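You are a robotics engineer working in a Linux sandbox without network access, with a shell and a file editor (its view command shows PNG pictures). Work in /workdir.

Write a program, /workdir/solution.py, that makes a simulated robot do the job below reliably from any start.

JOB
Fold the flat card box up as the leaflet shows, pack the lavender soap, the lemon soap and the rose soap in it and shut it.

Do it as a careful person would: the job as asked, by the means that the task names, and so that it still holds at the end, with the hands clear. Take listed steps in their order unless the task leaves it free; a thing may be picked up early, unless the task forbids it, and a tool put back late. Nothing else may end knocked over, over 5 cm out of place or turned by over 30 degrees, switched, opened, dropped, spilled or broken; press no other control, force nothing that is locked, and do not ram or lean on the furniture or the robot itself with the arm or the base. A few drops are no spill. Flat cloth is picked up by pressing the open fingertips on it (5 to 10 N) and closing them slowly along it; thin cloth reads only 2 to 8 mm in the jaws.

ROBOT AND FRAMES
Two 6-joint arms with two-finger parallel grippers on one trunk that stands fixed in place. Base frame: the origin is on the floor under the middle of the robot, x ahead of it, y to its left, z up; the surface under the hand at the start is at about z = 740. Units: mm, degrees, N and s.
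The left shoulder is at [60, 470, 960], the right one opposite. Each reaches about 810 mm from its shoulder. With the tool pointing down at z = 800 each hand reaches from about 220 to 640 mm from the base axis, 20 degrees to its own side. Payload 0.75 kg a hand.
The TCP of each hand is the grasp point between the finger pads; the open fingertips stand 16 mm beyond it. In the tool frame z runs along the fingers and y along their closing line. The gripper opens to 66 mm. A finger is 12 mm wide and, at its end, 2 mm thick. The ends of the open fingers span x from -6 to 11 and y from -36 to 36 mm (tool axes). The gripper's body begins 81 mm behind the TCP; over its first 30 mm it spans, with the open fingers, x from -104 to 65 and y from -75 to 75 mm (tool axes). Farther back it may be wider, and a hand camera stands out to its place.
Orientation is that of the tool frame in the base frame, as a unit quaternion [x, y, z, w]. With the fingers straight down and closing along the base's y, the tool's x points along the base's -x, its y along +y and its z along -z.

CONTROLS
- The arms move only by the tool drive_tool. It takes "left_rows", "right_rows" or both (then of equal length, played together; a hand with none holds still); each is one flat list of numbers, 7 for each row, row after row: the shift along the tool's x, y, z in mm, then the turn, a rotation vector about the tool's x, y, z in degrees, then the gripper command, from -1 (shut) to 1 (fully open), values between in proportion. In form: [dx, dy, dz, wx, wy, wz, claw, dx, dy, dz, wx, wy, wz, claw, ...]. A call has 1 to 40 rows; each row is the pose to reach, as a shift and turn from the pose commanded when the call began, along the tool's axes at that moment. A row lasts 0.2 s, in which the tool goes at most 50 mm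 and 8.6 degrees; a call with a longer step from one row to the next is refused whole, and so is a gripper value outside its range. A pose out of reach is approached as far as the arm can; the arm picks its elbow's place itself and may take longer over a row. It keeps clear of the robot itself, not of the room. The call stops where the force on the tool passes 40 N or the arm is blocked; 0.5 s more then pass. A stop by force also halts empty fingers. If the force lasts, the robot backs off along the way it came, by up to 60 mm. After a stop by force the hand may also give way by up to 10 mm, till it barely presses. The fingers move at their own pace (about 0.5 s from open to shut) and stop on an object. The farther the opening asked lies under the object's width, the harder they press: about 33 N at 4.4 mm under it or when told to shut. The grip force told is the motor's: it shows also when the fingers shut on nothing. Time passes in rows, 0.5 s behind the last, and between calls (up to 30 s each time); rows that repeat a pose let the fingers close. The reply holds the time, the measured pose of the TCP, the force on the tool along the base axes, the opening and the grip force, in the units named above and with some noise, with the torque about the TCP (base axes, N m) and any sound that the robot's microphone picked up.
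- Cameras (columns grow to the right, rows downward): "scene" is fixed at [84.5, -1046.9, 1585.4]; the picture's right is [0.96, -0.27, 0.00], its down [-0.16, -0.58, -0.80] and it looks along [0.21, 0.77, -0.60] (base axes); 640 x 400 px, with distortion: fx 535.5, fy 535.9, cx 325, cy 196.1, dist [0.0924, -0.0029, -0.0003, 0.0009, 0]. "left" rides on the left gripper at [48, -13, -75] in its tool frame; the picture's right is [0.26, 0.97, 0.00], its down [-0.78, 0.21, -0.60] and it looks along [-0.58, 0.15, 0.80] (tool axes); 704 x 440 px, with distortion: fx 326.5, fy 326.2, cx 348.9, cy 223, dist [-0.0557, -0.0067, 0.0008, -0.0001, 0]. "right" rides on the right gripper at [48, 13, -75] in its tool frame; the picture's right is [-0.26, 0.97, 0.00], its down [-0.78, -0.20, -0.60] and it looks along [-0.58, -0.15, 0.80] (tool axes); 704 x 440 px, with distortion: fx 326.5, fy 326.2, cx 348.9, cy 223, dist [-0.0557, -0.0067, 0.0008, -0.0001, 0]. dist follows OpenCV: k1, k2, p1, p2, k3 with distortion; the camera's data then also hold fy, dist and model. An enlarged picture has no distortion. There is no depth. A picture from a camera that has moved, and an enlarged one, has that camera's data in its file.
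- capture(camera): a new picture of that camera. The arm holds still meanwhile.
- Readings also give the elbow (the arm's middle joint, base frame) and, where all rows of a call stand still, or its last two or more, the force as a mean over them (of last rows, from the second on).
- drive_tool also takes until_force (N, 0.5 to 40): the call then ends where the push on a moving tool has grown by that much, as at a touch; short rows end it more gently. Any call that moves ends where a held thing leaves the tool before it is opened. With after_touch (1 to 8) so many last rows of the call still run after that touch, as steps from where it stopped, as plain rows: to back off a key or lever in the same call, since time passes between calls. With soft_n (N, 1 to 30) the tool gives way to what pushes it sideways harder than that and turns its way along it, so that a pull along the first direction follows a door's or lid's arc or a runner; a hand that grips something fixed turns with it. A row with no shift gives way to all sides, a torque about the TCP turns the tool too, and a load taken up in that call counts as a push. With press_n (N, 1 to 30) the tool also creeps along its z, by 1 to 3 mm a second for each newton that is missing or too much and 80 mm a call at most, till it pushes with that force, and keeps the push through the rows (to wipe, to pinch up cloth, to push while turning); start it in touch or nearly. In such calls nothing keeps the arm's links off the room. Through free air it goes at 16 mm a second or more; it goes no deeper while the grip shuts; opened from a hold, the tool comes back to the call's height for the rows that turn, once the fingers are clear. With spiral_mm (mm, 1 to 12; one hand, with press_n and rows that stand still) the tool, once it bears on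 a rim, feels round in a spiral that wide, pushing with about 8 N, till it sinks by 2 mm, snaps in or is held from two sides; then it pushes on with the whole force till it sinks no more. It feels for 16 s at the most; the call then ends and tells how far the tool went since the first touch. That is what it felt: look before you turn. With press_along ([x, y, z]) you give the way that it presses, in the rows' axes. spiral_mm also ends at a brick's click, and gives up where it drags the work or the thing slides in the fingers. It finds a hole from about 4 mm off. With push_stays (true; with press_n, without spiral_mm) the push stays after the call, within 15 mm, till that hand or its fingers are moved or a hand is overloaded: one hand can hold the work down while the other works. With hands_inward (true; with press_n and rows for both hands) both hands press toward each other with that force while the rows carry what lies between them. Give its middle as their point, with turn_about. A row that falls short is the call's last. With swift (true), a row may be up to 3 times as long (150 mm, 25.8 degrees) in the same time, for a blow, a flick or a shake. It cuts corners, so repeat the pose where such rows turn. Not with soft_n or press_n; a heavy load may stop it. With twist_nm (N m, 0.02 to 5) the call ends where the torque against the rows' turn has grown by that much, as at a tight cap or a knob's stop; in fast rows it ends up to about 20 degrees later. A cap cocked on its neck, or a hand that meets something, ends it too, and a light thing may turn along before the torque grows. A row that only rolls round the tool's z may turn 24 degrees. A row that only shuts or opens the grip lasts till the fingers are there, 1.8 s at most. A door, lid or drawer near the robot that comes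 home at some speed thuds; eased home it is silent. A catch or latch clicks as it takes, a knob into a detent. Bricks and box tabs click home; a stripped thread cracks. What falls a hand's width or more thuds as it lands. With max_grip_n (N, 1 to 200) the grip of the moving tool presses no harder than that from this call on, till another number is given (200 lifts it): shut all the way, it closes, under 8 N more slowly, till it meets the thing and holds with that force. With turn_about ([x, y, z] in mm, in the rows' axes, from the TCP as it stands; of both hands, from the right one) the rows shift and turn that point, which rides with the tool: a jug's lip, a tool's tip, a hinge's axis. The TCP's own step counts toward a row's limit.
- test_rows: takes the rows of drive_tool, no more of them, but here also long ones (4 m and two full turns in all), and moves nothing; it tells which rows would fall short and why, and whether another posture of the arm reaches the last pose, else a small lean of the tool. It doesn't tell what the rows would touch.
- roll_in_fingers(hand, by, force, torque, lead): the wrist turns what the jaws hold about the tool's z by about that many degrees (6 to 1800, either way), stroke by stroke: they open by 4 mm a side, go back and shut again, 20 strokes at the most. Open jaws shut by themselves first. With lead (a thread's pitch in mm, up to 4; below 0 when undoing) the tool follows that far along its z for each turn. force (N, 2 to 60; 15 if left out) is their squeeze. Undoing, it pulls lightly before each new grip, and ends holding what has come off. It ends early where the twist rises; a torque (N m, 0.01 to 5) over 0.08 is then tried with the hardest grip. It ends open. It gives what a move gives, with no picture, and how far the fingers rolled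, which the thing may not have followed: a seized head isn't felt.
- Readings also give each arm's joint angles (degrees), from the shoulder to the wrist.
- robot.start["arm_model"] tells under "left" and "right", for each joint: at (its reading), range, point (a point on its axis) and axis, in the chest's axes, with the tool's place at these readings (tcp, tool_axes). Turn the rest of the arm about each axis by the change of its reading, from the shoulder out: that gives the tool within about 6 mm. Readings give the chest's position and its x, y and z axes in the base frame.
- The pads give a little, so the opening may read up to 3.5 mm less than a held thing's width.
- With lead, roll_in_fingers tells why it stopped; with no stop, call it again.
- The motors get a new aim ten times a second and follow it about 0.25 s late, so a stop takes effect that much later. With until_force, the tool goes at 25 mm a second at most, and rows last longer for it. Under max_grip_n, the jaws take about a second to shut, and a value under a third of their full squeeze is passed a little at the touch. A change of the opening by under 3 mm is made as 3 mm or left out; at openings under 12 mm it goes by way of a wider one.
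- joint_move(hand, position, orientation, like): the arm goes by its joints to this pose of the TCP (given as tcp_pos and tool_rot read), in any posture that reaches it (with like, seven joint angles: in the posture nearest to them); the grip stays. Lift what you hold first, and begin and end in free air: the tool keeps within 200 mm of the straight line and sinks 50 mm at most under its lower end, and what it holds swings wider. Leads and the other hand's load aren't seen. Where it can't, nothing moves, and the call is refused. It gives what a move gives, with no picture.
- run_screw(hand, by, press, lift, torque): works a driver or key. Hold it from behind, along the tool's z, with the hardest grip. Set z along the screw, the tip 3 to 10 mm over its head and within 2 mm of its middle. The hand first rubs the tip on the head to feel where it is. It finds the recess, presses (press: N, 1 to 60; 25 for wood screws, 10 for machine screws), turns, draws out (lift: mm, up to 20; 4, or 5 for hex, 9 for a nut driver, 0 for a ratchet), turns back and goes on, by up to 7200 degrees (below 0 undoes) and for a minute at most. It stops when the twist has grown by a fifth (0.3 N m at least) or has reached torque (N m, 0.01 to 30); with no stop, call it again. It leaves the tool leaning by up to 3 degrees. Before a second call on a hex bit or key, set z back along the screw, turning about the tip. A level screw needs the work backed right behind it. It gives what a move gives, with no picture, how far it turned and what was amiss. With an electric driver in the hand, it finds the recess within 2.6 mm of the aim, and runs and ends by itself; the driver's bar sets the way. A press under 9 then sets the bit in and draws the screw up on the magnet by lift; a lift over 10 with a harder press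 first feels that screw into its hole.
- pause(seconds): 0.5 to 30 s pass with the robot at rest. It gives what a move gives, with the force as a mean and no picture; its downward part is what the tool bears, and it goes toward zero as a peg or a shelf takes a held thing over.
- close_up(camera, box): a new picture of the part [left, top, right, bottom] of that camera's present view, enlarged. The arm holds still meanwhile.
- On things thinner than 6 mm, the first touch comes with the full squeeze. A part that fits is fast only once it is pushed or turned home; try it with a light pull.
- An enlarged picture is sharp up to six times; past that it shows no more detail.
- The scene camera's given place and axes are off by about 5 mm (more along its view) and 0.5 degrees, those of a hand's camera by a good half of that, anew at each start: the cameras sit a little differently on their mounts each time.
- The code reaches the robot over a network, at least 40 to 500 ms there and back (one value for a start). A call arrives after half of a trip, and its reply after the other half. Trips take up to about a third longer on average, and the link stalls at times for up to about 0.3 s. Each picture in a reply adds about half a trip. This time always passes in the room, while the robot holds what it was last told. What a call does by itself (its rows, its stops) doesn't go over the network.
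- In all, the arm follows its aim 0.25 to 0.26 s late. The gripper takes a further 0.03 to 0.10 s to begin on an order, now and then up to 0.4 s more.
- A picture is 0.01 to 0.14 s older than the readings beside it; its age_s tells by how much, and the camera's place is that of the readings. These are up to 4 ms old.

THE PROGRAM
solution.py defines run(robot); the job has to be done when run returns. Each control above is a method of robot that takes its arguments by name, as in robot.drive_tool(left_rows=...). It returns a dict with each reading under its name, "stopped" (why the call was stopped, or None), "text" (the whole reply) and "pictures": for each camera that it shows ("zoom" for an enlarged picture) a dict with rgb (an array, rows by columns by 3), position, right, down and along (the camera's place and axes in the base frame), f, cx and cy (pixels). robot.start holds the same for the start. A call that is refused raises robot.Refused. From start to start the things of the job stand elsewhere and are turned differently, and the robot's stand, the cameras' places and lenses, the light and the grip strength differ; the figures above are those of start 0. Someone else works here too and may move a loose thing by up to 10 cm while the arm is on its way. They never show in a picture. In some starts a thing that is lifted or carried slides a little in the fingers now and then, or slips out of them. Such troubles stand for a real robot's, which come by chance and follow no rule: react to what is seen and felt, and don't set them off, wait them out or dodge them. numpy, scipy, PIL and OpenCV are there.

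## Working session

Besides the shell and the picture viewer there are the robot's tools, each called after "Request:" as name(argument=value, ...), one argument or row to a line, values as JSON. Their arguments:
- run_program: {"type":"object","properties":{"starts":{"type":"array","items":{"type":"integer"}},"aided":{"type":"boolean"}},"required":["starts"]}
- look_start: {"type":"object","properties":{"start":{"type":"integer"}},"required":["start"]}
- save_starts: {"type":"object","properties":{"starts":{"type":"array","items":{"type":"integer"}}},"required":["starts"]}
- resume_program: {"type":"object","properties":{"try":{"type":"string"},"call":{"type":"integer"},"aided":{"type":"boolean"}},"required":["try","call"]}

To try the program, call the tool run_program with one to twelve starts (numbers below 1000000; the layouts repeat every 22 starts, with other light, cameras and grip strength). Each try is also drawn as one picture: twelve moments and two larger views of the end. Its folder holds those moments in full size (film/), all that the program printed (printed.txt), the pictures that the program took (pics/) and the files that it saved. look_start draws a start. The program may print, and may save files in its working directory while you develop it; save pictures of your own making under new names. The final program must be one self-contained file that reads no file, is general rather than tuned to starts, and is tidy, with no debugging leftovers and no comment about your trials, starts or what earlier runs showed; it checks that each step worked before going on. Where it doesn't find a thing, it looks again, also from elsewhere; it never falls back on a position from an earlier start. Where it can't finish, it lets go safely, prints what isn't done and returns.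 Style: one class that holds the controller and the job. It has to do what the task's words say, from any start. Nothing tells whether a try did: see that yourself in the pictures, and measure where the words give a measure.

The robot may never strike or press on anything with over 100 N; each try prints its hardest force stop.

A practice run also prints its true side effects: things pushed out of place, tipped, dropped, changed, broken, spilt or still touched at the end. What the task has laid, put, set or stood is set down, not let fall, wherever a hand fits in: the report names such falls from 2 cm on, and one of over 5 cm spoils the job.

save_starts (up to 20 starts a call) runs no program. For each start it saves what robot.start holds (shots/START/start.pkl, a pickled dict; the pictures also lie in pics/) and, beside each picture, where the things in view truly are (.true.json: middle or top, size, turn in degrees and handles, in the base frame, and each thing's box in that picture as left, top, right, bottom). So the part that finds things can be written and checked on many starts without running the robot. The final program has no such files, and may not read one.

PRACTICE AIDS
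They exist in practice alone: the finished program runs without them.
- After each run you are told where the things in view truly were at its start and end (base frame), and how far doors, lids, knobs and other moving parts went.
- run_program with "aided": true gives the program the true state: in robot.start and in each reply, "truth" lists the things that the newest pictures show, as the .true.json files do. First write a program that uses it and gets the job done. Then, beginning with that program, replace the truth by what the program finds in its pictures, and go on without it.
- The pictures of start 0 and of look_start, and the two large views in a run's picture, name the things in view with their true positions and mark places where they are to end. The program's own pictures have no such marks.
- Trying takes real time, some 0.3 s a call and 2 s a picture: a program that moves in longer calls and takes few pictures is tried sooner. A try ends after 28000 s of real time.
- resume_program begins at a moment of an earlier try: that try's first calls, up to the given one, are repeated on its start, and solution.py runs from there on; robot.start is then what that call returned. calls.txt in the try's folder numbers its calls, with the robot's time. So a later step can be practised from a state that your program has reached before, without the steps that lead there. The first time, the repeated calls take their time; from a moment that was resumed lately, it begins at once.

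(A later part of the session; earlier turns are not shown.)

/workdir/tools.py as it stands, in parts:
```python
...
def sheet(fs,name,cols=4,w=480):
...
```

Request:
run_program(
  starts=[248,227,264,267,269,272,273,277,280,271,274,279],
)

```text
start 248: the program ran to its end; ended at 1320 s after 463 calls; force stops 2, the hardest at 40 N; side effects: none; picture: runs/092_start248/film.png
truly, at the start (base frame, mm): flat card box middle [268.0, -198.0, 741.0], turned 135.0 degrees; lavender soap middle [416.0, 95.0, 761.0], turned -129.0 degrees; flat card box inside top [267.0, -199.0, 743.0], turned 135.0 degrees; lemon soap middle [475.0, 41.0, 761.0], turned -134.0 degrees; rose soap middle [534.0, -13.0, 761.0], turned -128.0 degrees; flat card box right front ear middle [273.0, -30.0, 741.0], turned to -0.0 degrees (shut 90.0, open 0.0); flat card box left side middle [350.0, -280.0, 741.0], turned to 0.0 degrees (shut 90.0, open 0.0); soap board middle [475.0, 41.0, 745.0], turned -132.0 degrees; flat card box inner wall middle [392.0, -74.0, 741.0], turned to 0.0 degrees (shut 90.0, open 0.0); flat card box wall top middle [373.0, -93.0, 741.0], turned to -0.0 degrees (shut 90.0, open 0.0); card box leaflet middle [631.0, -501.0, 873.0], turned -139.0 degrees; flat card box front wall middle [354.0, -113.0, 741.0], turned to -0.0 degrees (shut 90.0, open 0.0); flat card box left front ear middle [437.0, -193.0, 741.0], turned to -0.0 degrees (shut 90.0, open 0.0); flat card box left back ear middle [265.0, -365.0, 741.0], turned to 0.0 degrees (shut 90.0, open 0.0); flat card box right side middle [187.0, -116.0, 741.0], turned to 0.0 degrees (shut 90.0, open 0.0); flat card box back wall middle [183.0, -284.0, 741.0], turned to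 -0.0 degrees (shut 90.0, open 0.0)
truly, at the end (base frame, mm): flat card box middle [301.0, -155.0, 741.0], turned -163.0 degrees; lavender soap middle [341.0, -183.0, 754.0], turned -74.0 degrees; flat card box inside top [302.0, -156.0, 743.0], turned -163.0 degrees; lemon soap middle [280.0, -205.0, 754.0], turned -72.0 degrees; rose soap middle [297.0, -112.0, 754.0], turned 14.0 degrees; flat card box back wall middle [330.0, -248.0, 766.0], turned to 87.3 degrees (shut 90.0, open 0.0); flat card box right back ear middle [268.0, -263.0, 765.0], turned to 89.5 degrees (shut 90.0, open 0.0); flat card box left back ear middle [390.0, -225.0, 765.0], turned to 89.5 degrees (shut 90.0, open 0.0); card box leaflet middle [631.0, -501.0, 873.0], turned -139.0 degrees; flat card box lid middle [304.0, -162.0, 791.0], turned to 91.8 degrees (shut 90.0, open 0.0); flat card box right side middle [214.0, -182.0, 766.0], turned to 91.0 degrees (shut 90.0, open 0.0); flat card box left lid wing middle [386.0, -133.0, 772.0], turned to 88.9 degrees (shut 90.0, open 0.0); flat card box left side middle [388.0, -128.0, 766.0], turned to 91.4 degrees (shut 90.0, open 0.0)
truly, parts that move: flat card box right front ear turns from 90 (shut) to 0 (open) degrees: -0 at the start, -59.9 to 153.1 on the way, 89.6 at the end; flat card box left side turns from 90 (shut) to 0 (open) degrees: 0 at the start, 0 to 157.6 on the way, 91.4 at the end; flat card box inner wall turns from 90 (shut) to 0 (open) degrees: 0 at the start, 0 to 109.9 on the way, 98.5 at the end; flat card box wall top turns from 90 (shut) to 0 (open) degrees: -0 at the start, -0.7 to 97.7 on the way, 80.5 at the end; flat card box front wall turns from 90 (shut) to 0 (open) degrees: -0 at the start, -1.1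 to 91.2 on the way, 89.5 at the end; flat card box left front ear turns from 90 (shut) to 0 (open) degrees: -0 at the start, -67.9 to 153.7 on the way, 89.6 at the end; flat card box left back ear turns from 90 (shut) to 0 (open) degrees: 0 at the start, -67.9 to 153.3 on the way, 89.5 at the end; flat card box right side turns from 90 (shut) to 0 (open) degrees: 0 at the start, 0 to 155.1 on the way, 91 at the end
Trouble: the side- has come to only 45 degrees
Trouble: stopped in row 3 (left hand): the force on the tool passed its limit at 40 N (the readings are from after the stop); the commanded pose is now the measured one
Trouble: stopped in row 11 (right hand): the force on the tool passed its limit at 40 N (the readings are from after the stop); the commanded pose is now the measured one
Trouble: the left hand does not hold the card as it should
Trouble: the box has left its place
The box is folded, packed and shut.

start 227: the program ran to its end; ended at 1185 s after 434 calls; force stops 1, the hardest at 40 N; side effects: none; picture: runs/092_start227/film.png
truly, at the start (base frame, mm): flat card box middle [269.0, -198.0, 741.0], turned 135.0 degrees; lavender soap middle [454.0, 103.0, 761.0], turned -137.0 degrees; flat card box inside top [267.0, -199.0, 743.0], turned 135.0 degrees; lemon soap middle [505.0, 42.0, 761.0], turned -142.0 degrees; rose soap middle [556.0, -20.0, 761.0], turned -136.0 degrees; card box leaflet middle [468.0, -540.0, 873.0], turned -139.0 degrees; flat card box left side middle [350.0, -280.0, 741.0], turned to 0.0 degrees (shut 90.0, open 0.0); flat card box left front ear middle [437.0, -193.0, 741.0], turned to -0.0 degrees (shut 90.0, open 0.0); flat card box left back ear middle [265.0, -365.0, 741.0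], turned to 0.0 degrees (shut 90.0, open 0.0); flat card box front wall middle [354.0, -113.0, 741.0], turned to -0.0 degrees (shut 90.0, open 0.0); flat card box wall top middle [373.0, -93.0, 741.0], turned to -0.0 degrees (shut 90.0, open 0.0); flat card box inner wall middle [392.0, -74.0, 741.0], turned to 0.0 degrees (shut 90.0, open 0.0); flat card box back wall middle [183.0, -284.0, 741.0], turned to -0.0 degrees (shut 90.0, open 0.0); flat card box left lid wing middle [174.0, -442.0, 741.0], turned to 0.0 degrees (shut 90.0, open 0.0); flat card box right side middle [187.0, -116.0, 741.0], turned to 0.0 degrees (shut 90.0, open 0.0); flat card box right front ear middle [273.0, -30.0, 741.0], turned to -0.0 degrees (shut 90.0, open 0.0)
truly, at the end (base frame, mm): flat card box middle [346.0, -74.0, 741.0], turned 171.0 degrees; lavender soap middle [299.0, -113.0, 754.0], turned -99.0 degrees; flat card box inside top [346.0, -75.0, 743.0], turned 171.0 degrees; lemon soap middle [375.0, -120.0, 754.0], turned -97.0 degrees; rose soap middle [342.0, -32.0, 754.0], turned 170.0 degrees; card box leaflet middle [468.0, -540.0, 873.0], turned -139.0 degrees; flat card box left back ear middle [396.0, -176.0, 765.0], turned to 89.4 degrees (shut 90.0, open 0.0); flat card box back wall middle [331.0, -170.0, 766.0], turned to 87.4 degrees (shut 90.0, open 0.0); flat card box right back ear middle [268.0, -156.0, 765.0], turned to 89.4 degrees (shut 90.0, open 0.0); flat card box lid middle [345.0, -81.0, 788.0], turned to 93.3 degrees (shut 90.0, open 0.0)
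truly, parts that move: flat card box left side turns from 90 (shut) to 0 (open) degrees: 0 at the start, 0 to 158.7 on the way, 89.9 at the end; flat card box left front ear turns from 90 (shut) to 0 (open) degrees: -0 at the start, -71.6 to 147.4 on the way, 89.6 at the end; flat card box left back ear turns from 90 (shut) to 0 (open) degrees: 0 at the start, -71.5 to 150.1 on the way, 89.4 at the end; flat card box front wall turns from 90 (shut) to 0 (open) degrees: -0 at the start, -0.5 to 90.6 on the way, 89.5 at the end; flat card box wall top turns from 90 (shut) to 0 (open) degrees: -0 at the start, -0.7 to 98.1 on the way, 82.4 at the end; flat card box inner wall turns from 90 (shut) to 0 (open) degrees: 0 at the start, 0 to 109.7 on the way, 96.7 at the end; flat card box back wall turns from 90 (shut) to 0 (open) degrees: -0 at the start, -0.2 to 90.5 on the way, 87.4 at the end; flat card box left lid wing turns from 90 (shut) to 0 (open) degrees: 0 at the start, 0 to 149.9 on the way, 89.2 at the end
Trouble: stopped in row 3 (left hand): the force on the tool passed its limit at 40 N (the readings are from after the stop); the commanded pose is now the measured one
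Trouble: the side- has come to only 36 degrees
Trouble: there is no place for the box where the hands can work on it
The box is folded, packed and shut.

start 264: the program ran to its end; ended at 976 s after 338 calls; force stops 0; side effects: none; picture: runs/092_start264/film.png
truly, at the start (base frame, mm): flat card box middle [330.0, -50.0, 741.0], turned -180.0 degrees; lavender soap middle [237.0, 271.0, 761.0], turned -80.0 degrees; flat card box inside top [330.0, -52.0, 743.0], turned -180.0 degrees; lemon soap middle [316.0, 281.0, 761.0], turned -85.0 degrees; rose soap middle [396.0, 290.0, 761.0], turned -79.0 degrees; flat card box right side middle [214.0, -50.0, 741.0], turned to 0.0 degrees (shut 90.0, open 0.0); flat card box front wall middle [330.0, 70.0, 741.0], turned to -0.0 degrees (shut 90.0, open 0.0); flat card box right front ear middle [214.0, 72.0, 741.0], turned to -0.0 degrees (shut 90.0, open 0.0); flat card box wall top middle [330.0, 98.0, 741.0], turned to -0.0 degrees (shut 90.0, open 0.0); flat card box back wall middle [330.0, -171.0, 741.0], turned to -0.0 degrees (shut 90.0, open 0.0); flat card box right back ear middle [215.0, -171.0, 741.0], turned to 0.0 degrees (shut 90.0, open 0.0); flat card box left side middle [446.0, -50.0, 741.0], turned to 0.0 degrees (shut 90.0, open 0.0); flat card box inner wall middle [330.0, 125.0, 741.0], turned to 0.0 degrees (shut 90.0, open 0.0); flat card box left front ear middle [446.0, 72.0, 741.0], turned to -0.0 degrees (shut 90.0, open 0.0); flat card box left back ear middle [445.0, -171.0, 741.0], turned to 0.0 degrees (shut 90.0, open 0.0); soap board middle [316.0, 281.0, 745.0], turned -83.0 degrees
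truly, at the end (base frame, mm): flat card box middle [360.0, -22.0, 741.0], turned -170.0 degrees; lavender soap middle [332.0, -70.0, 754.0], turned 101.0 degrees; flat card box inside top [360.0, -24.0, 743.0], turned -170.0 degrees; lemon soap middle [400.0, -54.0, 754.0], turned -80.0 degrees; rose soap middle [351.0, 17.0, 754.0], turned -169.0 degrees; soap board middle [316.0, 281.0, 745.0], turned -83.0 degrees; flat card box right back ear middle [314.0, -126.0, 765.0], turned to 89.4 degrees (shut 90.0, open 0.0); flat card box back wall middle [378.0, -119.0, 766.0], turned to 87.4 degrees (shut 90.0, open 0.0)
truly, parts that move: flat card box right side turns from 90 (shut) to 0 (open) degrees: 0 at the start, 0 to 156.5 on the way, 90.5 at the end; flat card box front wall turns from 90 (shut) to 0 (open) degrees: -0 at the start, -0.8 to 90.6 on the way, 89.5 at the end; flat card box right front ear turns from 90 (shut) to 0 (open) degrees: -0 at the start, -60.3 to 151.7 on the way, 89.6 at the end; flat card box wall top turns from 90 (shut) to 0 (open) degrees: -0 at the start, -0.7 to 98 on the way, 81.2 at the end; flat card box back wall turns from 90 (shut) to 0 (open) degrees: -0 at the start, -0.6 to 90.5 on the way, 87.4 at the end; flat card box right back ear turns from 90 (shut) to 0 (open) degrees: 0 at the start, -64.7 to 153.6 on the way, 89.4 at the end; flat card box left side turns from 90 (shut) to 0 (open) degrees: 0 at the start, 0 to 148.5 on the way, 89.3 at the end; flat card box inner wall turns from 90 (shut) to 0 (open) degrees: 0 at the start, 0 to 109.8 on the way, 97.9 at the end
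The box is folded, packed and shut.

start 267: the program ran to its end; ended at 920 s after 326 calls; force stops 0; side effects: none; picture: runs/092_start267/film.png
truly, at the start (base frame, mm): flat card box middle [330.0, 0.0, 741.0], turned -180.0 degrees; flat card box inside top [330.0, -2.0, 743.0], turned -180.0 degrees; lemon soap middle [315.0, 317.0, 761.0], turned -86.0 degrees; rose soap middle [394.0, 325.0, 761.0], turned -80.0 degrees; flat card box right side middle [214.0, 0.0, 741.0], turned to 0.0 degrees (shut 90.0, open 0.0); flat card box front wall middle [330.0, 120.0, 741.0], turned to -0.0 degrees (shut 90.0, open 0.0); flat card box back wall middle [330.0, -121.0, 741.0], turned to -0.0 degrees (shut 90.0, open 0.0); flat card box wall top middle [330.0, 148.0, 741.0], turned to -0.0 degrees (shut 90.0, open 0.0); flat card box right back ear middle [215.0, -121.0, 741.0], turned to 0.0 degrees (shut 90.0, open 0.0); flat card box left side middle [446.0, 0.0, 741.0], turned to 0.0 degrees (shut 90.0, open 0.0); flat card box inner wall middle [330.0, 175.0, 741.0], turned to 0.0 degrees (shut 90.0, open 0.0); flat card box left front ear middle [446.0, 122.0, 741.0], turned to -0.0 degrees (shut 90.0, open 0.0); flat card box left back ear middle [445.0, -121.0, 741.0], turned to 0.0 degrees (shut 90.0, open 0.0); soap board middle [315.0, 317.0, 745.0], turned -84.0 degrees; flat card box lid middle [330.0, -237.0, 741.0], turned to 0.0 degrees (shut 90.0, open 0.0); flat card box right lid wing middle [224.0, -240.0, 741.0], turned to 0.0 degrees (shut 90.0, open 0.0)
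truly, at the end (base frame, mm): flat card box middle [351.0, -22.0, 741.0], turned -176.0 degrees; lavender soap middle [317.0, -69.0, 754.0], turned 94.0 degrees; flat card box inside top [351.0, -24.0, 743.0], turned -176.0 degrees; lemon soap middle [384.0, -55.0, 754.0], turned -86.0 degrees; rose soap middle [340.0, 18.0, 754.0], turned -174.0 degrees; soap board middle [315.0, 317.0, 745.0], turned -84.0 degrees; flat card box back wall middle [358.0, -120.0, 766.0], turned to 87.4 degrees (shut 90.0, open 0.0); flat card box right back ear middle [293.0, -120.0, 765.0], turned to 89.4 degrees (shut 90.0, open 0.0)
truly, parts that move: flat card box right side turns from 90 (shut) to 0 (open) degrees: 0 at the start, 0 to 156.7 on the way, 90 at the end; flat card box front wall turns from 90 (shut) to 0 (open) degrees: -0 at the start, -0.2 to 91.1 on the way, 89.5 at the end; flat card box back wall turns from 90 (shut) to 0 (open) degrees: -0 at the start, -1.4 to 90.5 on the way, 87.4 at the end; flat card box wall top turns from 90 (shut) to 0 (open) degrees: -0 at the start, -0.6 to 98.5 on the way, 80.8 at the end; flat card box right back ear turns from 90 (shut) to 0 (open) degrees: 0 at the start, -59.7 to 152.6 on the way, 89.4 at the end; flat card box left side turns from 90 (shut) to 0 (open) degrees: 0 at the start, 0 to 141.7 on the way, 89.2 at the end; flat card box inner wall turns from 90 (shut) to 0 (open) degrees: 0 at the start, 0 to 109.3 on the way, 98.2 at the end; flat card box left front ear turns from 90 (shut) to 0 (open) degrees: -0 at the start, -15 to 152 on the way, 89.6 at the end
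The box is folded, packed and shut.

start 269: the program ran to its end; ended at 943 s after 331 calls; force stops 0; side effects: none; picture: runs/092_start269/film.png
truly, at the start (base frame, mm): flat card box middle [330.0, 0.0, 741.0], turned -180.0 degrees; lavender soap middle [249.0, 334.0, 761.0], turned -95.0 degrees; flat card box inside top [330.0, -2.0, 743.0], turned -180.0 degrees; lemon soap middle [329.0, 324.0, 761.0], turned -100.0 degrees; rose soap middle [408.0, 313.0, 761.0], turned -94.0 degrees; flat card box right side middle [214.0, 0.0, 741.0], turned to 0.0 degrees (shut 90.0, open 0.0); flat card box front wall middle [330.0, 120.0, 741.0], turned to -0.0 degrees (shut 90.0, open 0.0); flat card box right front ear middle [214.0, 122.0, 741.0], turned to -0.0 degrees (shut 90.0, open 0.0); flat card box wall top middle [330.0, 148.0, 741.0], turned to -0.0 degrees (shut 90.0, open 0.0); soap board middle [329.0, 324.0, 745.0], turned -98.0 degrees; flat card box inner wall middle [330.0, 175.0, 741.0], turned to 0.0 degrees (shut 90.0, open 0.0); flat card box back wall middle [330.0, -121.0, 741.0], turned to -0.0 degrees (shut 90.0, open 0.0); flat card box left side middle [446.0, 0.0, 741.0], turned to 0.0 degrees (shut 90.0, open 0.0); flat card box right back ear middle [215.0, -121.0, 741.0], turned to 0.0 degrees (shut 90.0, open 0.0); flat card box left front ear middle [446.0, 122.0, 741.0], turned to -0.0 degrees (shut 90.0, open 0.0); flat card box left back ear middle [445.0, -121.0, 741.0], turned to 0.0 degrees (shut 90.0, open 0.0)
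truly, at the end (base frame, mm): flat card box middle [362.0, -25.0, 741.0], turned -179.0 degrees; lavender soap middle [395.0, -70.0, 754.0], turned -88.0 degrees; flat card box inside top [362.0, -26.0, 743.0], turned -179.0 degrees; lemon soap middle [324.0, -67.0, 754.0], turned -89.0 degrees; rose soap middle [358.0, 14.0, 754.0], turned -179.0 degrees; soap board middle [329.0, 324.0, 745.0], turned -98.0 degrees; flat card box back wall middle [364.0, -122.0, 766.0], turned to 87.4 degrees (shut 90.0, open 0.0); flat card box right back ear middle [300.0, -120.0, 765.0], turned to 89.4 degrees (shut 90.0, open 0.0); flat card box left back ear middle [429.0, -117.0, 766.0], turned to 89.5 degrees (shut 90.0, open 0.0)
truly, parts that move: flat card box right side turns from 90 (shut) to 0 (open) degrees: 0 at the start, 0 to 156.9 on the way, 89.9 at the end; flat card box front wall turns from 90 (shut) to 0 (open) degrees: -0 at the start, -0.6 to 90.7 on the way, 89.5 at the end; flat card box right front ear turns from 90 (shut) to 0 (open) degrees: -0 at the start, -65.9 to 146.5 on the way, 89.6 at the end; flat card box wall top turns from 90 (shut) to 0 (open) degrees: -0 at the start, -0.6 to 97.9 on the way, 81.6 at the end; flat card box inner wall turns from 90 (shut) to 0 (open) degrees: 0 at the start, 0 to 110 on the way, 97.5 at the end; flat card box back wall turns from 90 (shut) to 0 (open) degrees: -0 at the start, -0.9 to 90.5 on the way, 87.4 at the end; flat card box left side turns from 90 (shut) to 0 (open) degrees: 0 at the start, 0 to 146.1 on the way, 89.3 at the end; flat card box right back ear turns from 90 (shut) to 0 (open) degrees: 0 at the start, -61.6 to 152.4 on the way, 89.4 at the end
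The box is folded, packed and shut.

start 272: the program ran to its end; ended at 1019 s after 352 calls; force stops 0; side effects: none; picture: runs/092_start272/film.png
truly, at the start (base frame, mm): flat card box middle [339.0, -127.0, 741.0], turned 135.0 degrees; lavender soap middle [520.0, 178.0, 761.0], turned -129.0 degrees; flat card box inside top [338.0, -129.0, 743.0], turned 135.0 degrees; lemon soap middle [579.0, 125.0, 761.0], turned -134.0 degrees; rose soap middle [639.0, 71.0, 761.0], turned -128.0 degrees; flat card box right front ear middle [344.0, 41.0, 741.0], turned to -0.0 degrees (shut 90.0, open 0.0); flat card box back wall middle [254.0, -213.0, 741.0], turned to -0.0 degrees (shut 90.0, open 0.0); flat card box left side middle [421.0, -209.0, 741.0], turned to 0.0 degrees (shut 90.0, open 0.0); soap board middle [579.0, 125.0, 745.0], turned -132.0 degrees; flat card box left back ear middle [336.0, -294.0, 741.0], turned to 0.0 degrees (shut 90.0, open 0.0); flat card box inner wall middle [463.0, -4.0, 741.0], turned to 0.0 degrees (shut 90.0, open 0.0); flat card box right side middle [257.0, -46.0, 741.0], turned to 0.0 degrees (shut 90.0, open 0.0); flat card box right back ear middle [173.0, -131.0, 741.0], turned to 0.0 degrees (shut 90.0, open 0.0); flat card box wall top middle [444.0, -23.0, 741.0], turned to -0.0 degrees (shut 90.0, open 0.0); flat card box front wall middle [425.0, -42.0, 741.0], turned to -0.0 degrees (shut 90.0, open 0.0); flat card box lid middle [172.0, -294.0, 741.0], turned to 0.0 degrees (shut 90.0, open 0.0)
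truly, at the end (base frame, mm): flat card box middle [352.0, -84.0, 741.0], turned 170.0 degrees; lavender soap middle [307.0, -126.0, 754.0], turned -101.0 degrees; flat card box inside top [352.0, -86.0, 743.0], turned 170.0 degrees; lemon soap middle [376.0, -139.0, 754.0], turned -98.0 degrees; rose soap middle [357.0, -46.0, 754.0], turned 171.0 degrees; card box leaflet middle [584.0, -436.0, 873.0], turned -123.0 degrees; flat card box back wall middle [336.0, -181.0, 766.0], turned to 87.4 degrees (shut 90.0, open 0.0); flat card box left back ear middle [400.0, -187.0, 765.0], turned to 89.4 degrees (shut 90.0, open 0.0); flat card box right back ear middle [273.0, -166.0, 765.0], turned to 89.5 degrees (shut 90.0, open 0.0); flat card box lid middle [351.0, -91.0, 789.0], turned to 93.1 degrees (shut 90.0, open 0.0)
truly, parts that move: flat card box right front ear turns from 90 (shut) to 0 (open) degrees: -0 at the start, -60.9 to 152.7 on the way, 89.6 at the end; flat card box back wall turns from 90 (shut) to 0 (open) degrees: -0 at the start, -0.6 to 90.5 on the way, 87.4 at the end; flat card box left side turns from 90 (shut) to 0 (open) degrees: 0 at the start, 0 to 158.8 on the way, 90.2 at the end; flat card box left back ear turns from 90 (shut) to 0 (open) degrees: 0 at the start, -71.9 to 153.2 on the way, 89.4 at the end; flat card box inner wall turns from 90 (shut) to 0 (open) degrees: 0 at the start, 0 to 109.7 on the way, 98.4 at the end; flat card box right side turns from 90 (shut) to 0 (open) degrees: 0 at the start, 0 to 156.5 on the way, 91 at the end; flat card box right back ear turns from 90 (shut) to 0 (open) degrees: 0 at the start, -64.7 to 148.6 on the way, 89.5 at the end; flat card box wall top turns from 90 (shut) to 0 (open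) degrees: -0 at the start, -0.6 to 98.1 on the way, 80.6 at the end
The box is folded, packed and shut.

start 273: the program ran to its end; ended at 981 s after 345 calls; force stops 0; side effects: none; picture: runs/092_start273/film.png
truly, at the start (base frame, mm): flat card box middle [339.0, -127.0, 741.0], turned 135.0 degrees; lavender soap middle [513.0, 165.0, 761.0], turned -127.0 degrees; flat card box inside top [338.0, -129.0, 743.0], turned 135.0 degrees; lemon soap middle [575.0, 114.0, 761.0], turned -132.0 degrees; rose soap middle [636.0, 63.0, 761.0], turned -126.0 degrees; flat card box left side middle [421.0, -209.0, 741.0], turned to 0.0 degrees (shut 90.0, open 0.0); flat card box left back ear middle [336.0, -294.0, 741.0], turned to 0.0 degrees (shut 90.0, open 0.0); flat card box back wall middle [254.0, -213.0, 741.0], turned to -0.0 degrees (shut 90.0, open 0.0); flat card box left front ear middle [507.0, -123.0, 741.0], turned to -0.0 degrees (shut 90.0, open 0.0); flat card box front wall middle [425.0, -42.0, 741.0], turned to -0.0 degrees (shut 90.0, open 0.0); flat card box right front ear middle [344.0, 41.0, 741.0], turned to -0.0 degrees (shut 90.0, open 0.0); flat card box wall top middle [444.0, -23.0, 741.0], turned to -0.0 degrees (shut 90.0, open 0.0); flat card box right side middle [257.0, -46.0, 741.0], turned to 0.0 degrees (shut 90.0, open 0.0); flat card box inner wall middle [463.0, -4.0, 741.0], turned to 0.0 degrees (shut 90.0, open 0.0); flat card box lid middle [172.0, -295.0, 741.0], turned to 0.0 degrees (shut 90.0, open 0.0); flat card box left lid wing middle [245.0, -372.0, 741.0], turned to 0.0 degrees (shut 90.0, open 0.0)
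truly, at the end (base frame, mm): flat card box middle [385.0, -42.0, 741.0], turned -179.0 degrees; lavender soap middle [346.0, -84.0, 754.0], turned -88.0 degrees; flat card box inside top [385.0, -44.0, 743.0], turned -179.0 degrees; lemon soap middle [414.0, -83.0, 754.0], turned -89.0 degrees; rose soap middle [378.0, -1.0, 754.0], turned -179.0 degrees; card box leaflet middle [655.0, -427.0, 873.0], turned -138.0 degrees; flat card box back wall middle [386.0, -140.0, 766.0], turned to 87.4 degrees (shut 90.0, open 0.0); flat card box right back ear middle [322.0, -137.0, 765.0], turned to 89.5 degrees (shut 90.0, open 0.0); flat card box left back ear middle [451.0, -135.0, 765.0], turned to 89.4 degrees (shut 90.0, open 0.0)
truly, parts that move: flat card box left side turns from 90 (shut) to 0 (open) degrees: 0 at the start, 0 to 156.2 on the way, 90.2 at the end; flat card box left back ear turns from 90 (shut) to 0 (open) degrees: 0 at the start, -63.4 to 153.8 on the way, 89.4 at the end; flat card box back wall turns from 90 (shut) to 0 (open) degrees: -0 at the start, -0.9 to 90.5 on the way, 87.4 at the end; flat card box left front ear turns from 90 (shut) to 0 (open) degrees: -0 at the start, -63.5 to 150.4 on the way, 89.6 at the end; flat card box front wall turns from 90 (shut) to 0 (open) degrees: -0 at the start, -0.1 to 90.6 on the way, 89.5 at the end; flat card box right front ear turns from 90 (shut) to 0 (open) degrees: -0 at the start, -72.4 to 151 on the way, 89.6 at the end; flat card box wall top turns from 90 (shut) to 0 (open) degrees: -0 at the start, -0 to 98.4 on the way, 81.6 at the end; flat card box right side turns from 90 (shut) to 0 (open) degrees: 0 at the start, 0 to 158.9 on the way, 90.6 at the end
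The box is folded, packed and shut.

start 277: the program ran to its end; ended at 1033 s after 365 calls; force stops 0; side effects: none; picture: runs/092_start277/film.png
truly, at the start (base frame, mm): flat card box middle [332.0, -127.0, 741.0], turned 135.0 degrees; lavender soap middle [552.0, 108.0, 761.0], turned -57.0 degrees; flat card box inside top [330.0, -128.0, 743.0], turned 135.0 degrees; lemon soap middle [622.0, 149.0, 761.0], turned -62.0 degrees; rose soap middle [691.0, 189.0, 761.0], turned -56.0 degrees; flat card box back wall middle [246.0, -212.0, 741.0], turned to -0.0 degrees (shut 90.0, open 0.0); flat card box left side middle [413.0, -209.0, 741.0], turned to 0.0 degrees (shut 90.0, open 0.0); flat card box right side middle [250.0, -45.0, 741.0], turned to 0.0 degrees (shut 90.0, open 0.0); flat card box left back ear middle [328.0, -293.0, 741.0], turned to 0.0 degrees (shut 90.0, open 0.0); flat card box front wall middle [417.0, -42.0, 741.0], turned to -0.0 degrees (shut 90.0, open 0.0); flat card box right back ear middle [165.0, -129.0, 741.0], turned to 0.0 degrees (shut 90.0, open 0.0); flat card box wall top middle [437.0, -22.0, 741.0], turned to -0.0 degrees (shut 90.0, open 0.0); flat card box left front ear middle [500.0, -122.0, 741.0], turned to -0.0 degrees (shut 90.0, open 0.0); flat card box right front ear middle [337.0, 42.0, 741.0], turned to -0.0 degrees (shut 90.0, open 0.0); flat card box inner wall middle [456.0, -3.0, 741.0], turned to 0.0 degrees (shut 90.0, open 0.0); flat card box lid middle [164.0, -293.0, 741.0], turned to 0.0 degrees (shut 90.0, open 0.0)
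truly, at the end (base frame, mm): flat card box middle [363.0, -39.0, 741.0], turned -169.0 degrees; lavender soap middle [334.0, -86.0, 754.0], turned -78.0 degrees; flat card box inside top [363.0, -41.0, 743.0], turned -169.0 degrees; lemon soap middle [401.0, -74.0, 754.0], turned -79.0 degrees; rose soap middle [352.0, -1.0, 754.0], turned -169.0 degrees; card box leaflet middle [606.0, -455.0, 873.0], turned -146.0 degrees; flat card box right back ear middle [318.0, -143.0, 765.0], turned to 89.5 degrees (shut 90.0, open 0.0); flat card box back wall middle [382.0, -135.0, 766.0], turned to 87.4 degrees (shut 90.0, open 0.0); flat card box left back ear middle [444.0, -118.0, 765.0], turned to 89.4 degrees (shut 90.0, open 0.0)
truly, parts that move: flat card box back wall turns from 90 (shut) to 0 (open) degrees: -0 at the start, -0.7 to 90.5 on the way, 87.4 at the end; flat card box left side turns from 90 (shut) to 0 (open) degrees: 0 at the start, 0 to 158.1 on the way, 89.9 at the end; flat card box right side turns from 90 (shut) to 0 (open) degrees: 0 at the start, 0 to 158.2 on the way, 91.2 at the end; flat card box left back ear turns from 90 (shut) to 0 (open) degrees: 0 at the start, -69.5 to 153 on the way, 89.4 at the end; flat card box front wall turns from 90 (shut) to 0 (open) degrees: -0 at the start, -1.6 to 90.6 on the way, 89.5 at the end; flat card box right back ear turns from 90 (shut) to 0 (open) degrees: 0 at the start, -69.8 to 151.4 on the way, 89.5 at the end; flat card box wall top turns from 90 (shut) to 0 (open) degrees: -0 at the start, -0.3 to 98.5 on the way, 82.1 at the end; flat card box left front ear turns from 90 (shut) to 0 (open) degrees: -0 at the start, -69.6 to 147.8 on the way, 89.6 at the end
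The box is folded, packed and shut.

start 280: the program ran to its end; ended at 1008 s after 354 calls; force stops 0; side effects: none; picture: runs/092_start280/film.png
truly, at the start (base frame, mm): flat card box middle [339.0, -127.0, 741.0], turned 135.0 degrees; lavender soap middle [516.0, 179.0, 761.0], turned -135.0 degrees; flat card box inside top [338.0, -129.0, 743.0], turned 135.0 degrees; lemon soap middle [570.0, 119.0, 761.0], turned -140.0 degrees; rose soap middle [624.0, 60.0, 761.0], turned -134.0 degrees; flat card box right front ear middle [344.0, 41.0, 741.0], turned to -0.0 degrees (shut 90.0, open 0.0); flat card box left side middle [421.0, -209.0, 741.0], turned to 0.0 degrees (shut 90.0, open 0.0); flat card box left back ear middle [336.0, -294.0, 741.0], turned to 0.0 degrees (shut 90.0, open 0.0); flat card box back wall middle [254.0, -213.0, 741.0], turned to -0.0 degrees (shut 90.0, open 0.0); soap board middle [570.0, 119.0, 745.0], turned -138.0 degrees; flat card box inner wall middle [463.0, -4.0, 741.0], turned to 0.0 degrees (shut 90.0, open 0.0); flat card box wall top middle [444.0, -23.0, 741.0], turned to -0.0 degrees (shut 90.0, open 0.0); flat card box front wall middle [425.0, -42.0, 741.0], turned to -0.0 degrees (shut 90.0, open 0.0); flat card box left front ear middle [507.0, -123.0, 741.0], turned to -0.0 degrees (shut 90.0, open 0.0); flat card box right side middle [257.0, -46.0, 741.0], turned to 0.0 degrees (shut 90.0, open 0.0); flat card box right back ear middle [173.0, -131.0, 741.0], turned to 0.0 degrees (shut 90.0, open 0.0)
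truly, at the end (base frame, mm): flat card box middle [343.0, -67.0, 741.0], turned -168.0 degrees; lavender soap middle [312.0, -116.0, 754.0], turned -75.0 degrees; flat card box inside top [344.0, -69.0, 743.0], turned -168.0 degrees; lemon soap middle [382.0, -105.0, 754.0], turned -79.0 degrees; rose soap middle [333.0, -30.0, 754.0], turned -168.0 degrees; card box leaflet middle [629.0, -447.0, 873.0], turned -138.0 degrees; flat card box right back ear middle [300.0, -172.0, 765.0], turned to 89.5 degrees (shut 90.0, open 0.0); flat card box back wall middle [364.0, -162.0, 766.0], turned to 87.4 degrees (shut 90.0, open 0.0); flat card box left back ear middle [426.0, -145.0, 765.0], turned to 89.5 degrees (shut 90.0, open 0.0)
truly, parts that move: flat card box right front ear turns from 90 (shut) to 0 (open) degrees: -0 at the start, -71.3 to 153.5 on the way, 89.6 at the end; flat card box left side turns from 90 (shut) to 0 (open) degrees: 0 at the start, 0 to 158.6 on the way, 91.2 at the end; flat card box left back ear turns from 90 (shut) to 0 (open) degrees: 0 at the start, -71.1 to 151.5 on the way, 89.5 at the end; flat card box back wall turns from 90 (shut) to 0 (open) degrees: -0 at the start, -0.9 to 90.5 on the way, 87.4 at the end; flat card box inner wall turns from 90 (shut) to 0 (open) degrees: 0 at the start, 0 to 110.1 on the way, 97.8 at the end; flat card box wall top turns from 90 (shut) to 0 (open) degrees: -0 at the start, -0 to 98.2 on the way, 81.2 at the end; flat card box front wall turns from 90 (shut) to 0 (open) degrees: -0 at the start, -0.1 to 90.6 on the way, 89.5 at the end; flat card box left front ear turns from 90 (shut) to 0 (open) degrees: -0 at the start, -71.2 to 151.8 on the way, 89.6 at the end
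The box is folded, packed and shut.

start 271: the program ran to its end; ended at 1107 s after 370 calls; force stops 0; side effects: none; picture: runs/092_start271/film.png
truly, at the start (base frame, mm): flat card box middle [268.0, -198.0, 741.0], turned 135.0 degrees; lavender soap middle [454.0, 103.0, 761.0], turned -137.0 degrees; flat card box inside top [267.0, -199.0, 743.0], turned 135.0 degrees; lemon soap middle [505.0, 42.0, 761.0], turned -142.0 degrees; rose soap middle [556.0, -20.0, 761.0], turned -136.0 degrees; flat card box right front ear middle [273.0, -30.0, 741.0], turned to -0.0 degrees (shut 90.0, open 0.0); flat card box left side middle [350.0, -280.0, 741.0], turned to 0.0 degrees (shut 90.0, open 0.0); soap board middle [505.0, 42.0, 745.0], turned -140.0 degrees; flat card box inner wall middle [392.0, -74.0, 741.0], turned to 0.0 degrees (shut 90.0, open 0.0); flat card box left back ear middle [265.0, -365.0, 741.0], turned to 0.0 degrees (shut 90.0, open 0.0); flat card box wall top middle [373.0, -93.0, 741.0], turned to -0.0 degrees (shut 90.0, open 0.0); flat card box left front ear middle [437.0, -193.0, 741.0], turned to -0.0 degrees (shut 90.0, open 0.0); flat card box back wall middle [183.0, -284.0, 741.0], turned to -0.0 degrees (shut 90.0, open 0.0); flat card box front wall middle [354.0, -113.0, 741.0], turned to -0.0 degrees (shut 90.0, open 0.0); flat card box right side middle [187.0, -116.0, 741.0], turned to 0.0 degrees (shut 90.0, open 0.0); card box leaflet middle [467.0, -540.0, 873.0], turned -139.0 degrees
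truly, at the end (base frame, mm): flat card box middle [341.0, -78.0, 741.0], turned 173.0 degrees; lavender soap middle [369.0, -132.0, 754.0], turned -96.0 degrees; flat card box inside top [341.0, -80.0, 743.0], turned 173.0 degrees; lemon soap middle [299.0, -116.0, 754.0], turned -96.0 degrees; rose soap middle [341.0, -40.0, 754.0], turned 174.0 degrees; card box leaflet middle [467.0, -540.0, 873.0], turned -139.0 degrees; flat card box left back ear middle [394.0, -178.0, 765.0], turned to 89.4 degrees (shut 90.0, open 0.0); flat card box back wall middle [330.0, -175.0, 766.0], turned to 87.4 degrees (shut 90.0, open 0.0); flat card box right back ear middle [267.0, -163.0, 765.0], turned to 89.5 degrees (shut 90.0, open 0.0); flat card box lid middle [341.0, -85.0, 789.0], turned to 93.2 degrees (shut 90.0, open 0.0)
truly, parts that move: flat card box right front ear turns from 90 (shut) to 0 (open) degrees: -0 at the start, -60.3 to 151.4 on the way, 89.6 at the end; flat card box left side turns from 90 (shut) to 0 (open) degrees: 0 at the start, 0 to 157.9 on the way, 90.3 at the end; flat card box inner wall turns from 90 (shut) to 0 (open) degrees: 0 at the start, 0 to 109.9 on the way, 97.4 at the end; flat card box left back ear turns from 90 (shut) to 0 (open) degrees: 0 at the start, -69.2 to 150.6 on the way, 89.4 at the end; flat card box wall top turns from 90 (shut) to 0 (open) degrees: -0 at the start, -0.9 to 98.7 on the way, 81.6 at the end; flat card box left front ear turns from 90 (shut) to 0 (open) degrees: -0 at the start, -69.2 to 149.9 on the way, 89.6 at the end; flat card box back wall turns from 90 (shut) to 0 (open) degrees: -0 at the start, -0.7 to 90.5 on the way, 87.4 at the end; flat card box front wall turns from 90 (shut) to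 0 (open) degrees: -0 at the start, -2.3 to 90.6 on the way, 89.5 at the end
The box is folded, packed and shut.

start 274: the program ran to its end; ended at 1114 s after 365 calls; force stops 0; side effects: none; picture: runs/092_start274/film.png
truly, at the start (base frame, mm): flat card box middle [268.0, -198.0, 741.0], turned 135.0 degrees; lavender soap middle [430.0, 106.0, 761.0], turned -126.0 degrees; lemon soap middle [492.0, 56.0, 761.0], turned -131.0 degrees; rose soap middle [555.0, 6.0, 761.0], turned -125.0 degrees; flat card box left side middle [350.0, -280.0, 741.0], turned to 0.0 degrees (shut 90.0, open 0.0); flat card box left front ear middle [437.0, -193.0, 741.0], turned to -0.0 degrees (shut 90.0, open 0.0); flat card box right front ear middle [273.0, -30.0, 741.0], turned to -0.0 degrees (shut 90.0, open 0.0); card box leaflet middle [541.0, -487.0, 873.0], turned -140.0 degrees; soap board middle [492.0, 56.0, 745.0], turned -129.0 degrees; flat card box inner wall middle [392.0, -74.0, 741.0], turned to 0.0 degrees (shut 90.0, open 0.0); flat card box wall top middle [373.0, -93.0, 741.0], turned to -0.0 degrees (shut 90.0, open 0.0); flat card box front wall middle [354.0, -113.0, 741.0], turned to -0.0 degrees (shut 90.0, open 0.0); flat card box left back ear middle [265.0, -365.0, 741.0], turned to 0.0 degrees (shut 90.0, open 0.0); flat card box right side middle [187.0, -116.0, 741.0], turned to 0.0 degrees (shut 90.0, open 0.0); flat card box back wall middle [183.0, -284.0, 741.0], turned to -0.0 degrees (shut 90.0, open 0.0); flat card box left lid wing middle [174.0, -442.0, 741.0], turned to 0.0 degrees (shut 90.0, open 0.0)
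truly, at the end (base frame, mm): flat card box middle [334.0, -81.0, 741.0], turned -179.0 degrees; lavender soap middle [369.0, -130.0, 754.0], turned -89.0 degrees; flat card box inside top [334.0, -82.0, 743.0], turned -179.0 degrees; lemon soap middle [299.0, -119.0, 754.0], turned -88.0 degrees; rose soap middle [330.0, -42.0, 754.0], turned 1.0 degrees; card box leaflet middle [541.0, -487.0, 873.0], turned -140.0 degrees; flat card box back wall middle [337.0, -178.0, 766.0], turned to 87.4 degrees (shut 90.0, open 0.0); flat card box right back ear middle [273.0, -176.0, 765.0], turned to 89.5 degrees (shut 90.0, open 0.0); flat card box left back ear middle [401.0, -172.0, 765.0], turned to 89.5 degrees (shut 90.0, open 0.0); flat card box lid middle [335.0, -88.0, 789.0], turned to 92.8 degrees (shut 90.0, open 0.0)
truly, parts that move: flat card box left side turns from 90 (shut) to 0 (open) degrees: 0 at the start, 0 to 158 on the way, 91.2 at the end; flat card box left front ear turns from 90 (shut) to 0 (open) degrees: -0 at the start, -69.5 to 149.7 on the way, 89.6 at the end; flat card box right front ear turns from 90 (shut) to 0 (open) degrees: -0 at the start, -68.9 to 149 on the way, 89.6 at the end; flat card box inner wall turns from 90 (shut) to 0 (open) degrees: 0 at the start, 0 to 108.5 on the way, 96 at the end; flat card box wall top turns from 90 (shut) to 0 (open) degrees: -0 at the start, -0.5 to 98.4 on the way, 83.1 at the end; flat card box front wall turns from 90 (shut) to 0 (open) degrees: -0 at the start, -2.5 to 90.8 on the way, 89.4 at the end; flat card box left back ear turns from 90 (shut) to 0 (open) degrees: 0 at the start, -69.4 to 153.2 on the way, 89.5 at the end; flat card box right side turns from 90 (shut) to 0 (open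) degrees: 0 at the start, 0 to 157.8 on the way, 91 at the end
The box is folded, packed and shut.

start 279: the program ran to its end; ended at 2085 s after 787 calls; force stops 8, the hardest at 40 N; side effects: none; picture: runs/092_start279/film.png
truly, at the start (base frame, mm): flat card box middle [269.0, -198.0, 741.0], turned 135.0 degrees; lavender soap middle [436.0, 122.0, 761.0], turned -138.0 degrees; flat card box inside top [267.0, -199.0, 743.0], turned 135.0 degrees; lemon soap middle [486.0, 60.0, 761.0], turned -143.0 degrees; rose soap middle [536.0, -2.0, 761.0], turned -137.0 degrees; flat card box right front ear middle [273.0, -30.0, 741.0], turned to -0.0 degrees (shut 90.0, open 0.0); soap board middle [486.0, 60.0, 745.0], turned -141.0 degrees; flat card box inner wall middle [392.0, -74.0, 741.0], turned to 0.0 degrees (shut 90.0, open 0.0); flat card box wall top middle [373.0, -93.0, 741.0], turned to -0.0 degrees (shut 90.0, open 0.0); flat card box left side middle [350.0, -280.0, 741.0], turned to 0.0 degrees (shut 90.0, open 0.0); flat card box front wall middle [354.0, -113.0, 741.0], turned to -0.0 degrees (shut 90.0, open 0.0); flat card box left front ear middle [437.0, -193.0, 741.0], turned to -0.0 degrees (shut 90.0, open 0.0); flat card box left back ear middle [265.0, -365.0, 741.0], turned to 0.0 degrees (shut 90.0, open 0.0); flat card box back wall middle [183.0, -284.0, 741.0], turned to -0.0 degrees (shut 90.0, open 0.0); flat card box right side middle [187.0, -116.0, 741.0], turned to 0.0 degrees (shut 90.0, open 0.0); card box leaflet middle [545.0, -518.0, 873.0], turned -126.0 degrees
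truly, at the end (base frame, mm): flat card box middle [341.0, -56.0, 741.0], turned -169.0 degrees; lavender soap middle [326.0, -20.0, 754.0], turned -169.0 degrees; flat card box inside top [342.0, -58.0, 743.0], turned -169.0 degrees; lemon soap middle [318.0, -109.0, 754.0], turned 101.0 degrees; rose soap middle [387.0, -93.0, 754.0], turned -78.0 degrees; card box leaflet middle [545.0, -518.0, 873.0], turned -126.0 degrees; flat card box right back ear middle [296.0, -160.0, 766.0], turned to 89.5 degrees (shut 90.0, open 0.0); flat card box back wall middle [360.0, -152.0, 766.0], turned to 87.4 degrees (shut 90.0, open 0.0); flat card box left back ear middle [422.0, -135.0, 765.0], turned to 89.5 degrees (shut 90.0, open 0.0)
truly, parts that move: flat card box right front ear turns from 90 (shut) to 0 (open) degrees: -0 at the start, -41.1 to 151.6 on the way, 89.6 at the end; flat card box inner wall turns from 90 (shut) to 0 (open) degrees: 0 at the start, -0.1 to 109.8 on the way, 97.8 at the end; flat card box wall top turns from 90 (shut) to 0 (open) degrees: -0 at the start, -0.9 to 98.1 on the way, 81.2 at the end; flat card box left side turns from 90 (shut) to 0 (open) degrees: 0 at the start, 0 to 159.2 on the way, 91.3 at the end; flat card box front wall turns from 90 (shut) to 0 (open) degrees: -0 at the start, -2.2 to 90.6 on the way, 89.5 at the end; flat card box left front ear turns from 90 (shut) to 0 (open) degrees: -0 at the start, -73.3 to 150.1 on the way, 89.6 at the end; flat card box left back ear turns from 90 (shut) to 0 (open) degrees: 0 at the start, -73.3 to 152.7 on the way, 89.5 at the end; flat card box back wall turns from 90 (shut) to 0 (open) degrees: -0 at the start, -0.7 to 90.5 on the way, 87.4 at the end
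Trouble: the cameras do not agree on where the blank lies
Trouble: the cameras do not agree on where the blank lies
Trouble: the cameras do not agree on where the blank lies
Trouble: the cameras do not agree on where the blank lies
Trouble: the cameras do not agree on where the blank lies
Trouble: stopped in row 2 (left hand): the force on the tool passed its limit at 40 N (the readings are from after the stop); the commanded pose is now the measured one
Trouble: stopped in row 3 (left hand): the force on the tool passed its limit at 40 N (the readings are from after the stop); the commanded pose is now the measured one
Trouble: stopped in row 4 (left hand): the force on the tool passed its limit at 40 N (the readings are from after the stop); the commanded pose is now the measured one
Trouble: stopped in row 3 (left hand): the force on the tool passed its limit at 40 N (the readings are from after the stop); the commanded pose is now the measured one
Trouble: stopped in row 4 (left hand): the force on the tool passed its limit at 40 N (the readings are from after the stop); the commanded pose is now the measured one
Trouble: stopped in row 4 (left hand): the force on the tool passed its limit at 40 N (the readings are from after the stop); the commanded pose is now the measured one
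Trouble: stopped in row 2 (left hand): the force on the tool passed its limit at 40 N (the readings are from after the stop); the commanded pose is now the measured one
Trouble: the side- has come to only 2 degrees
Trouble: stopped in row 2 (right hand): the force on the tool passed its limit at 40 N (the readings are from after the stop); the commanded pose is now the measured one
Trouble: a move is out of reach
The box is folded, packed and shut.
```

```bash
cd /workdir && cmp solution.py sol_091.py && ls runs/092_start279/film | tail -4 && python - <<'E'
import glob, tools
order=[248,227,264,267,269,272,273,277,280,271,274,279]
fs=[sorted(glob.glob(f'runs/092_start{s}/film/*.png'))[-1] for s in order]
print(fs)
tools.sheet(fs,'s',4,400)
E
for s in 248 227 264 267 269 272 273 277 280 271 274 279; do echo -n "$s: clicks "; grep -ci click runs/092_start$s/calls.txt; done; head -5 runs/092_start279/calls.txt | cut -c1-250
```

```text
08_1238s.png
09_1694s.png
10_1861s.png
11_2085s.png
['runs/092_start248/film/11_1320s.png', 'runs/092_start227/film/11_1185s.png', 'runs/092_start264/film/11_976s.png', 'runs/092_start267/film/11_920s.png', 'runs/092_start269/film/11_943s.png', 'runs/092_start272/film/11_1019s.png', 'runs/092_start273/film/11_981s.png', 'runs/092_start277/film/11_1033s.png', 'runs/092_start280/film/11_1008s.png', 'runs/092_start271/film/11_1107s.png', 'runs/092_start274/film/11_1114s.png', 'runs/092_start279/film/11_2085s.png']
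248: clicks 0
227: clicks 0
264: clicks 0
267: clicks 0
269: clicks 0
272: clicks 0
273: clicks 0
277: clicks 0
280: clicks 0
271: clicks 0
274: clicks 0
279: clicks 0
1 0.2 s capture
2 2.2 s joint_move
3 3.9 s joint_move
4 4.1 s capture
5 10.9 s drive_tool
```

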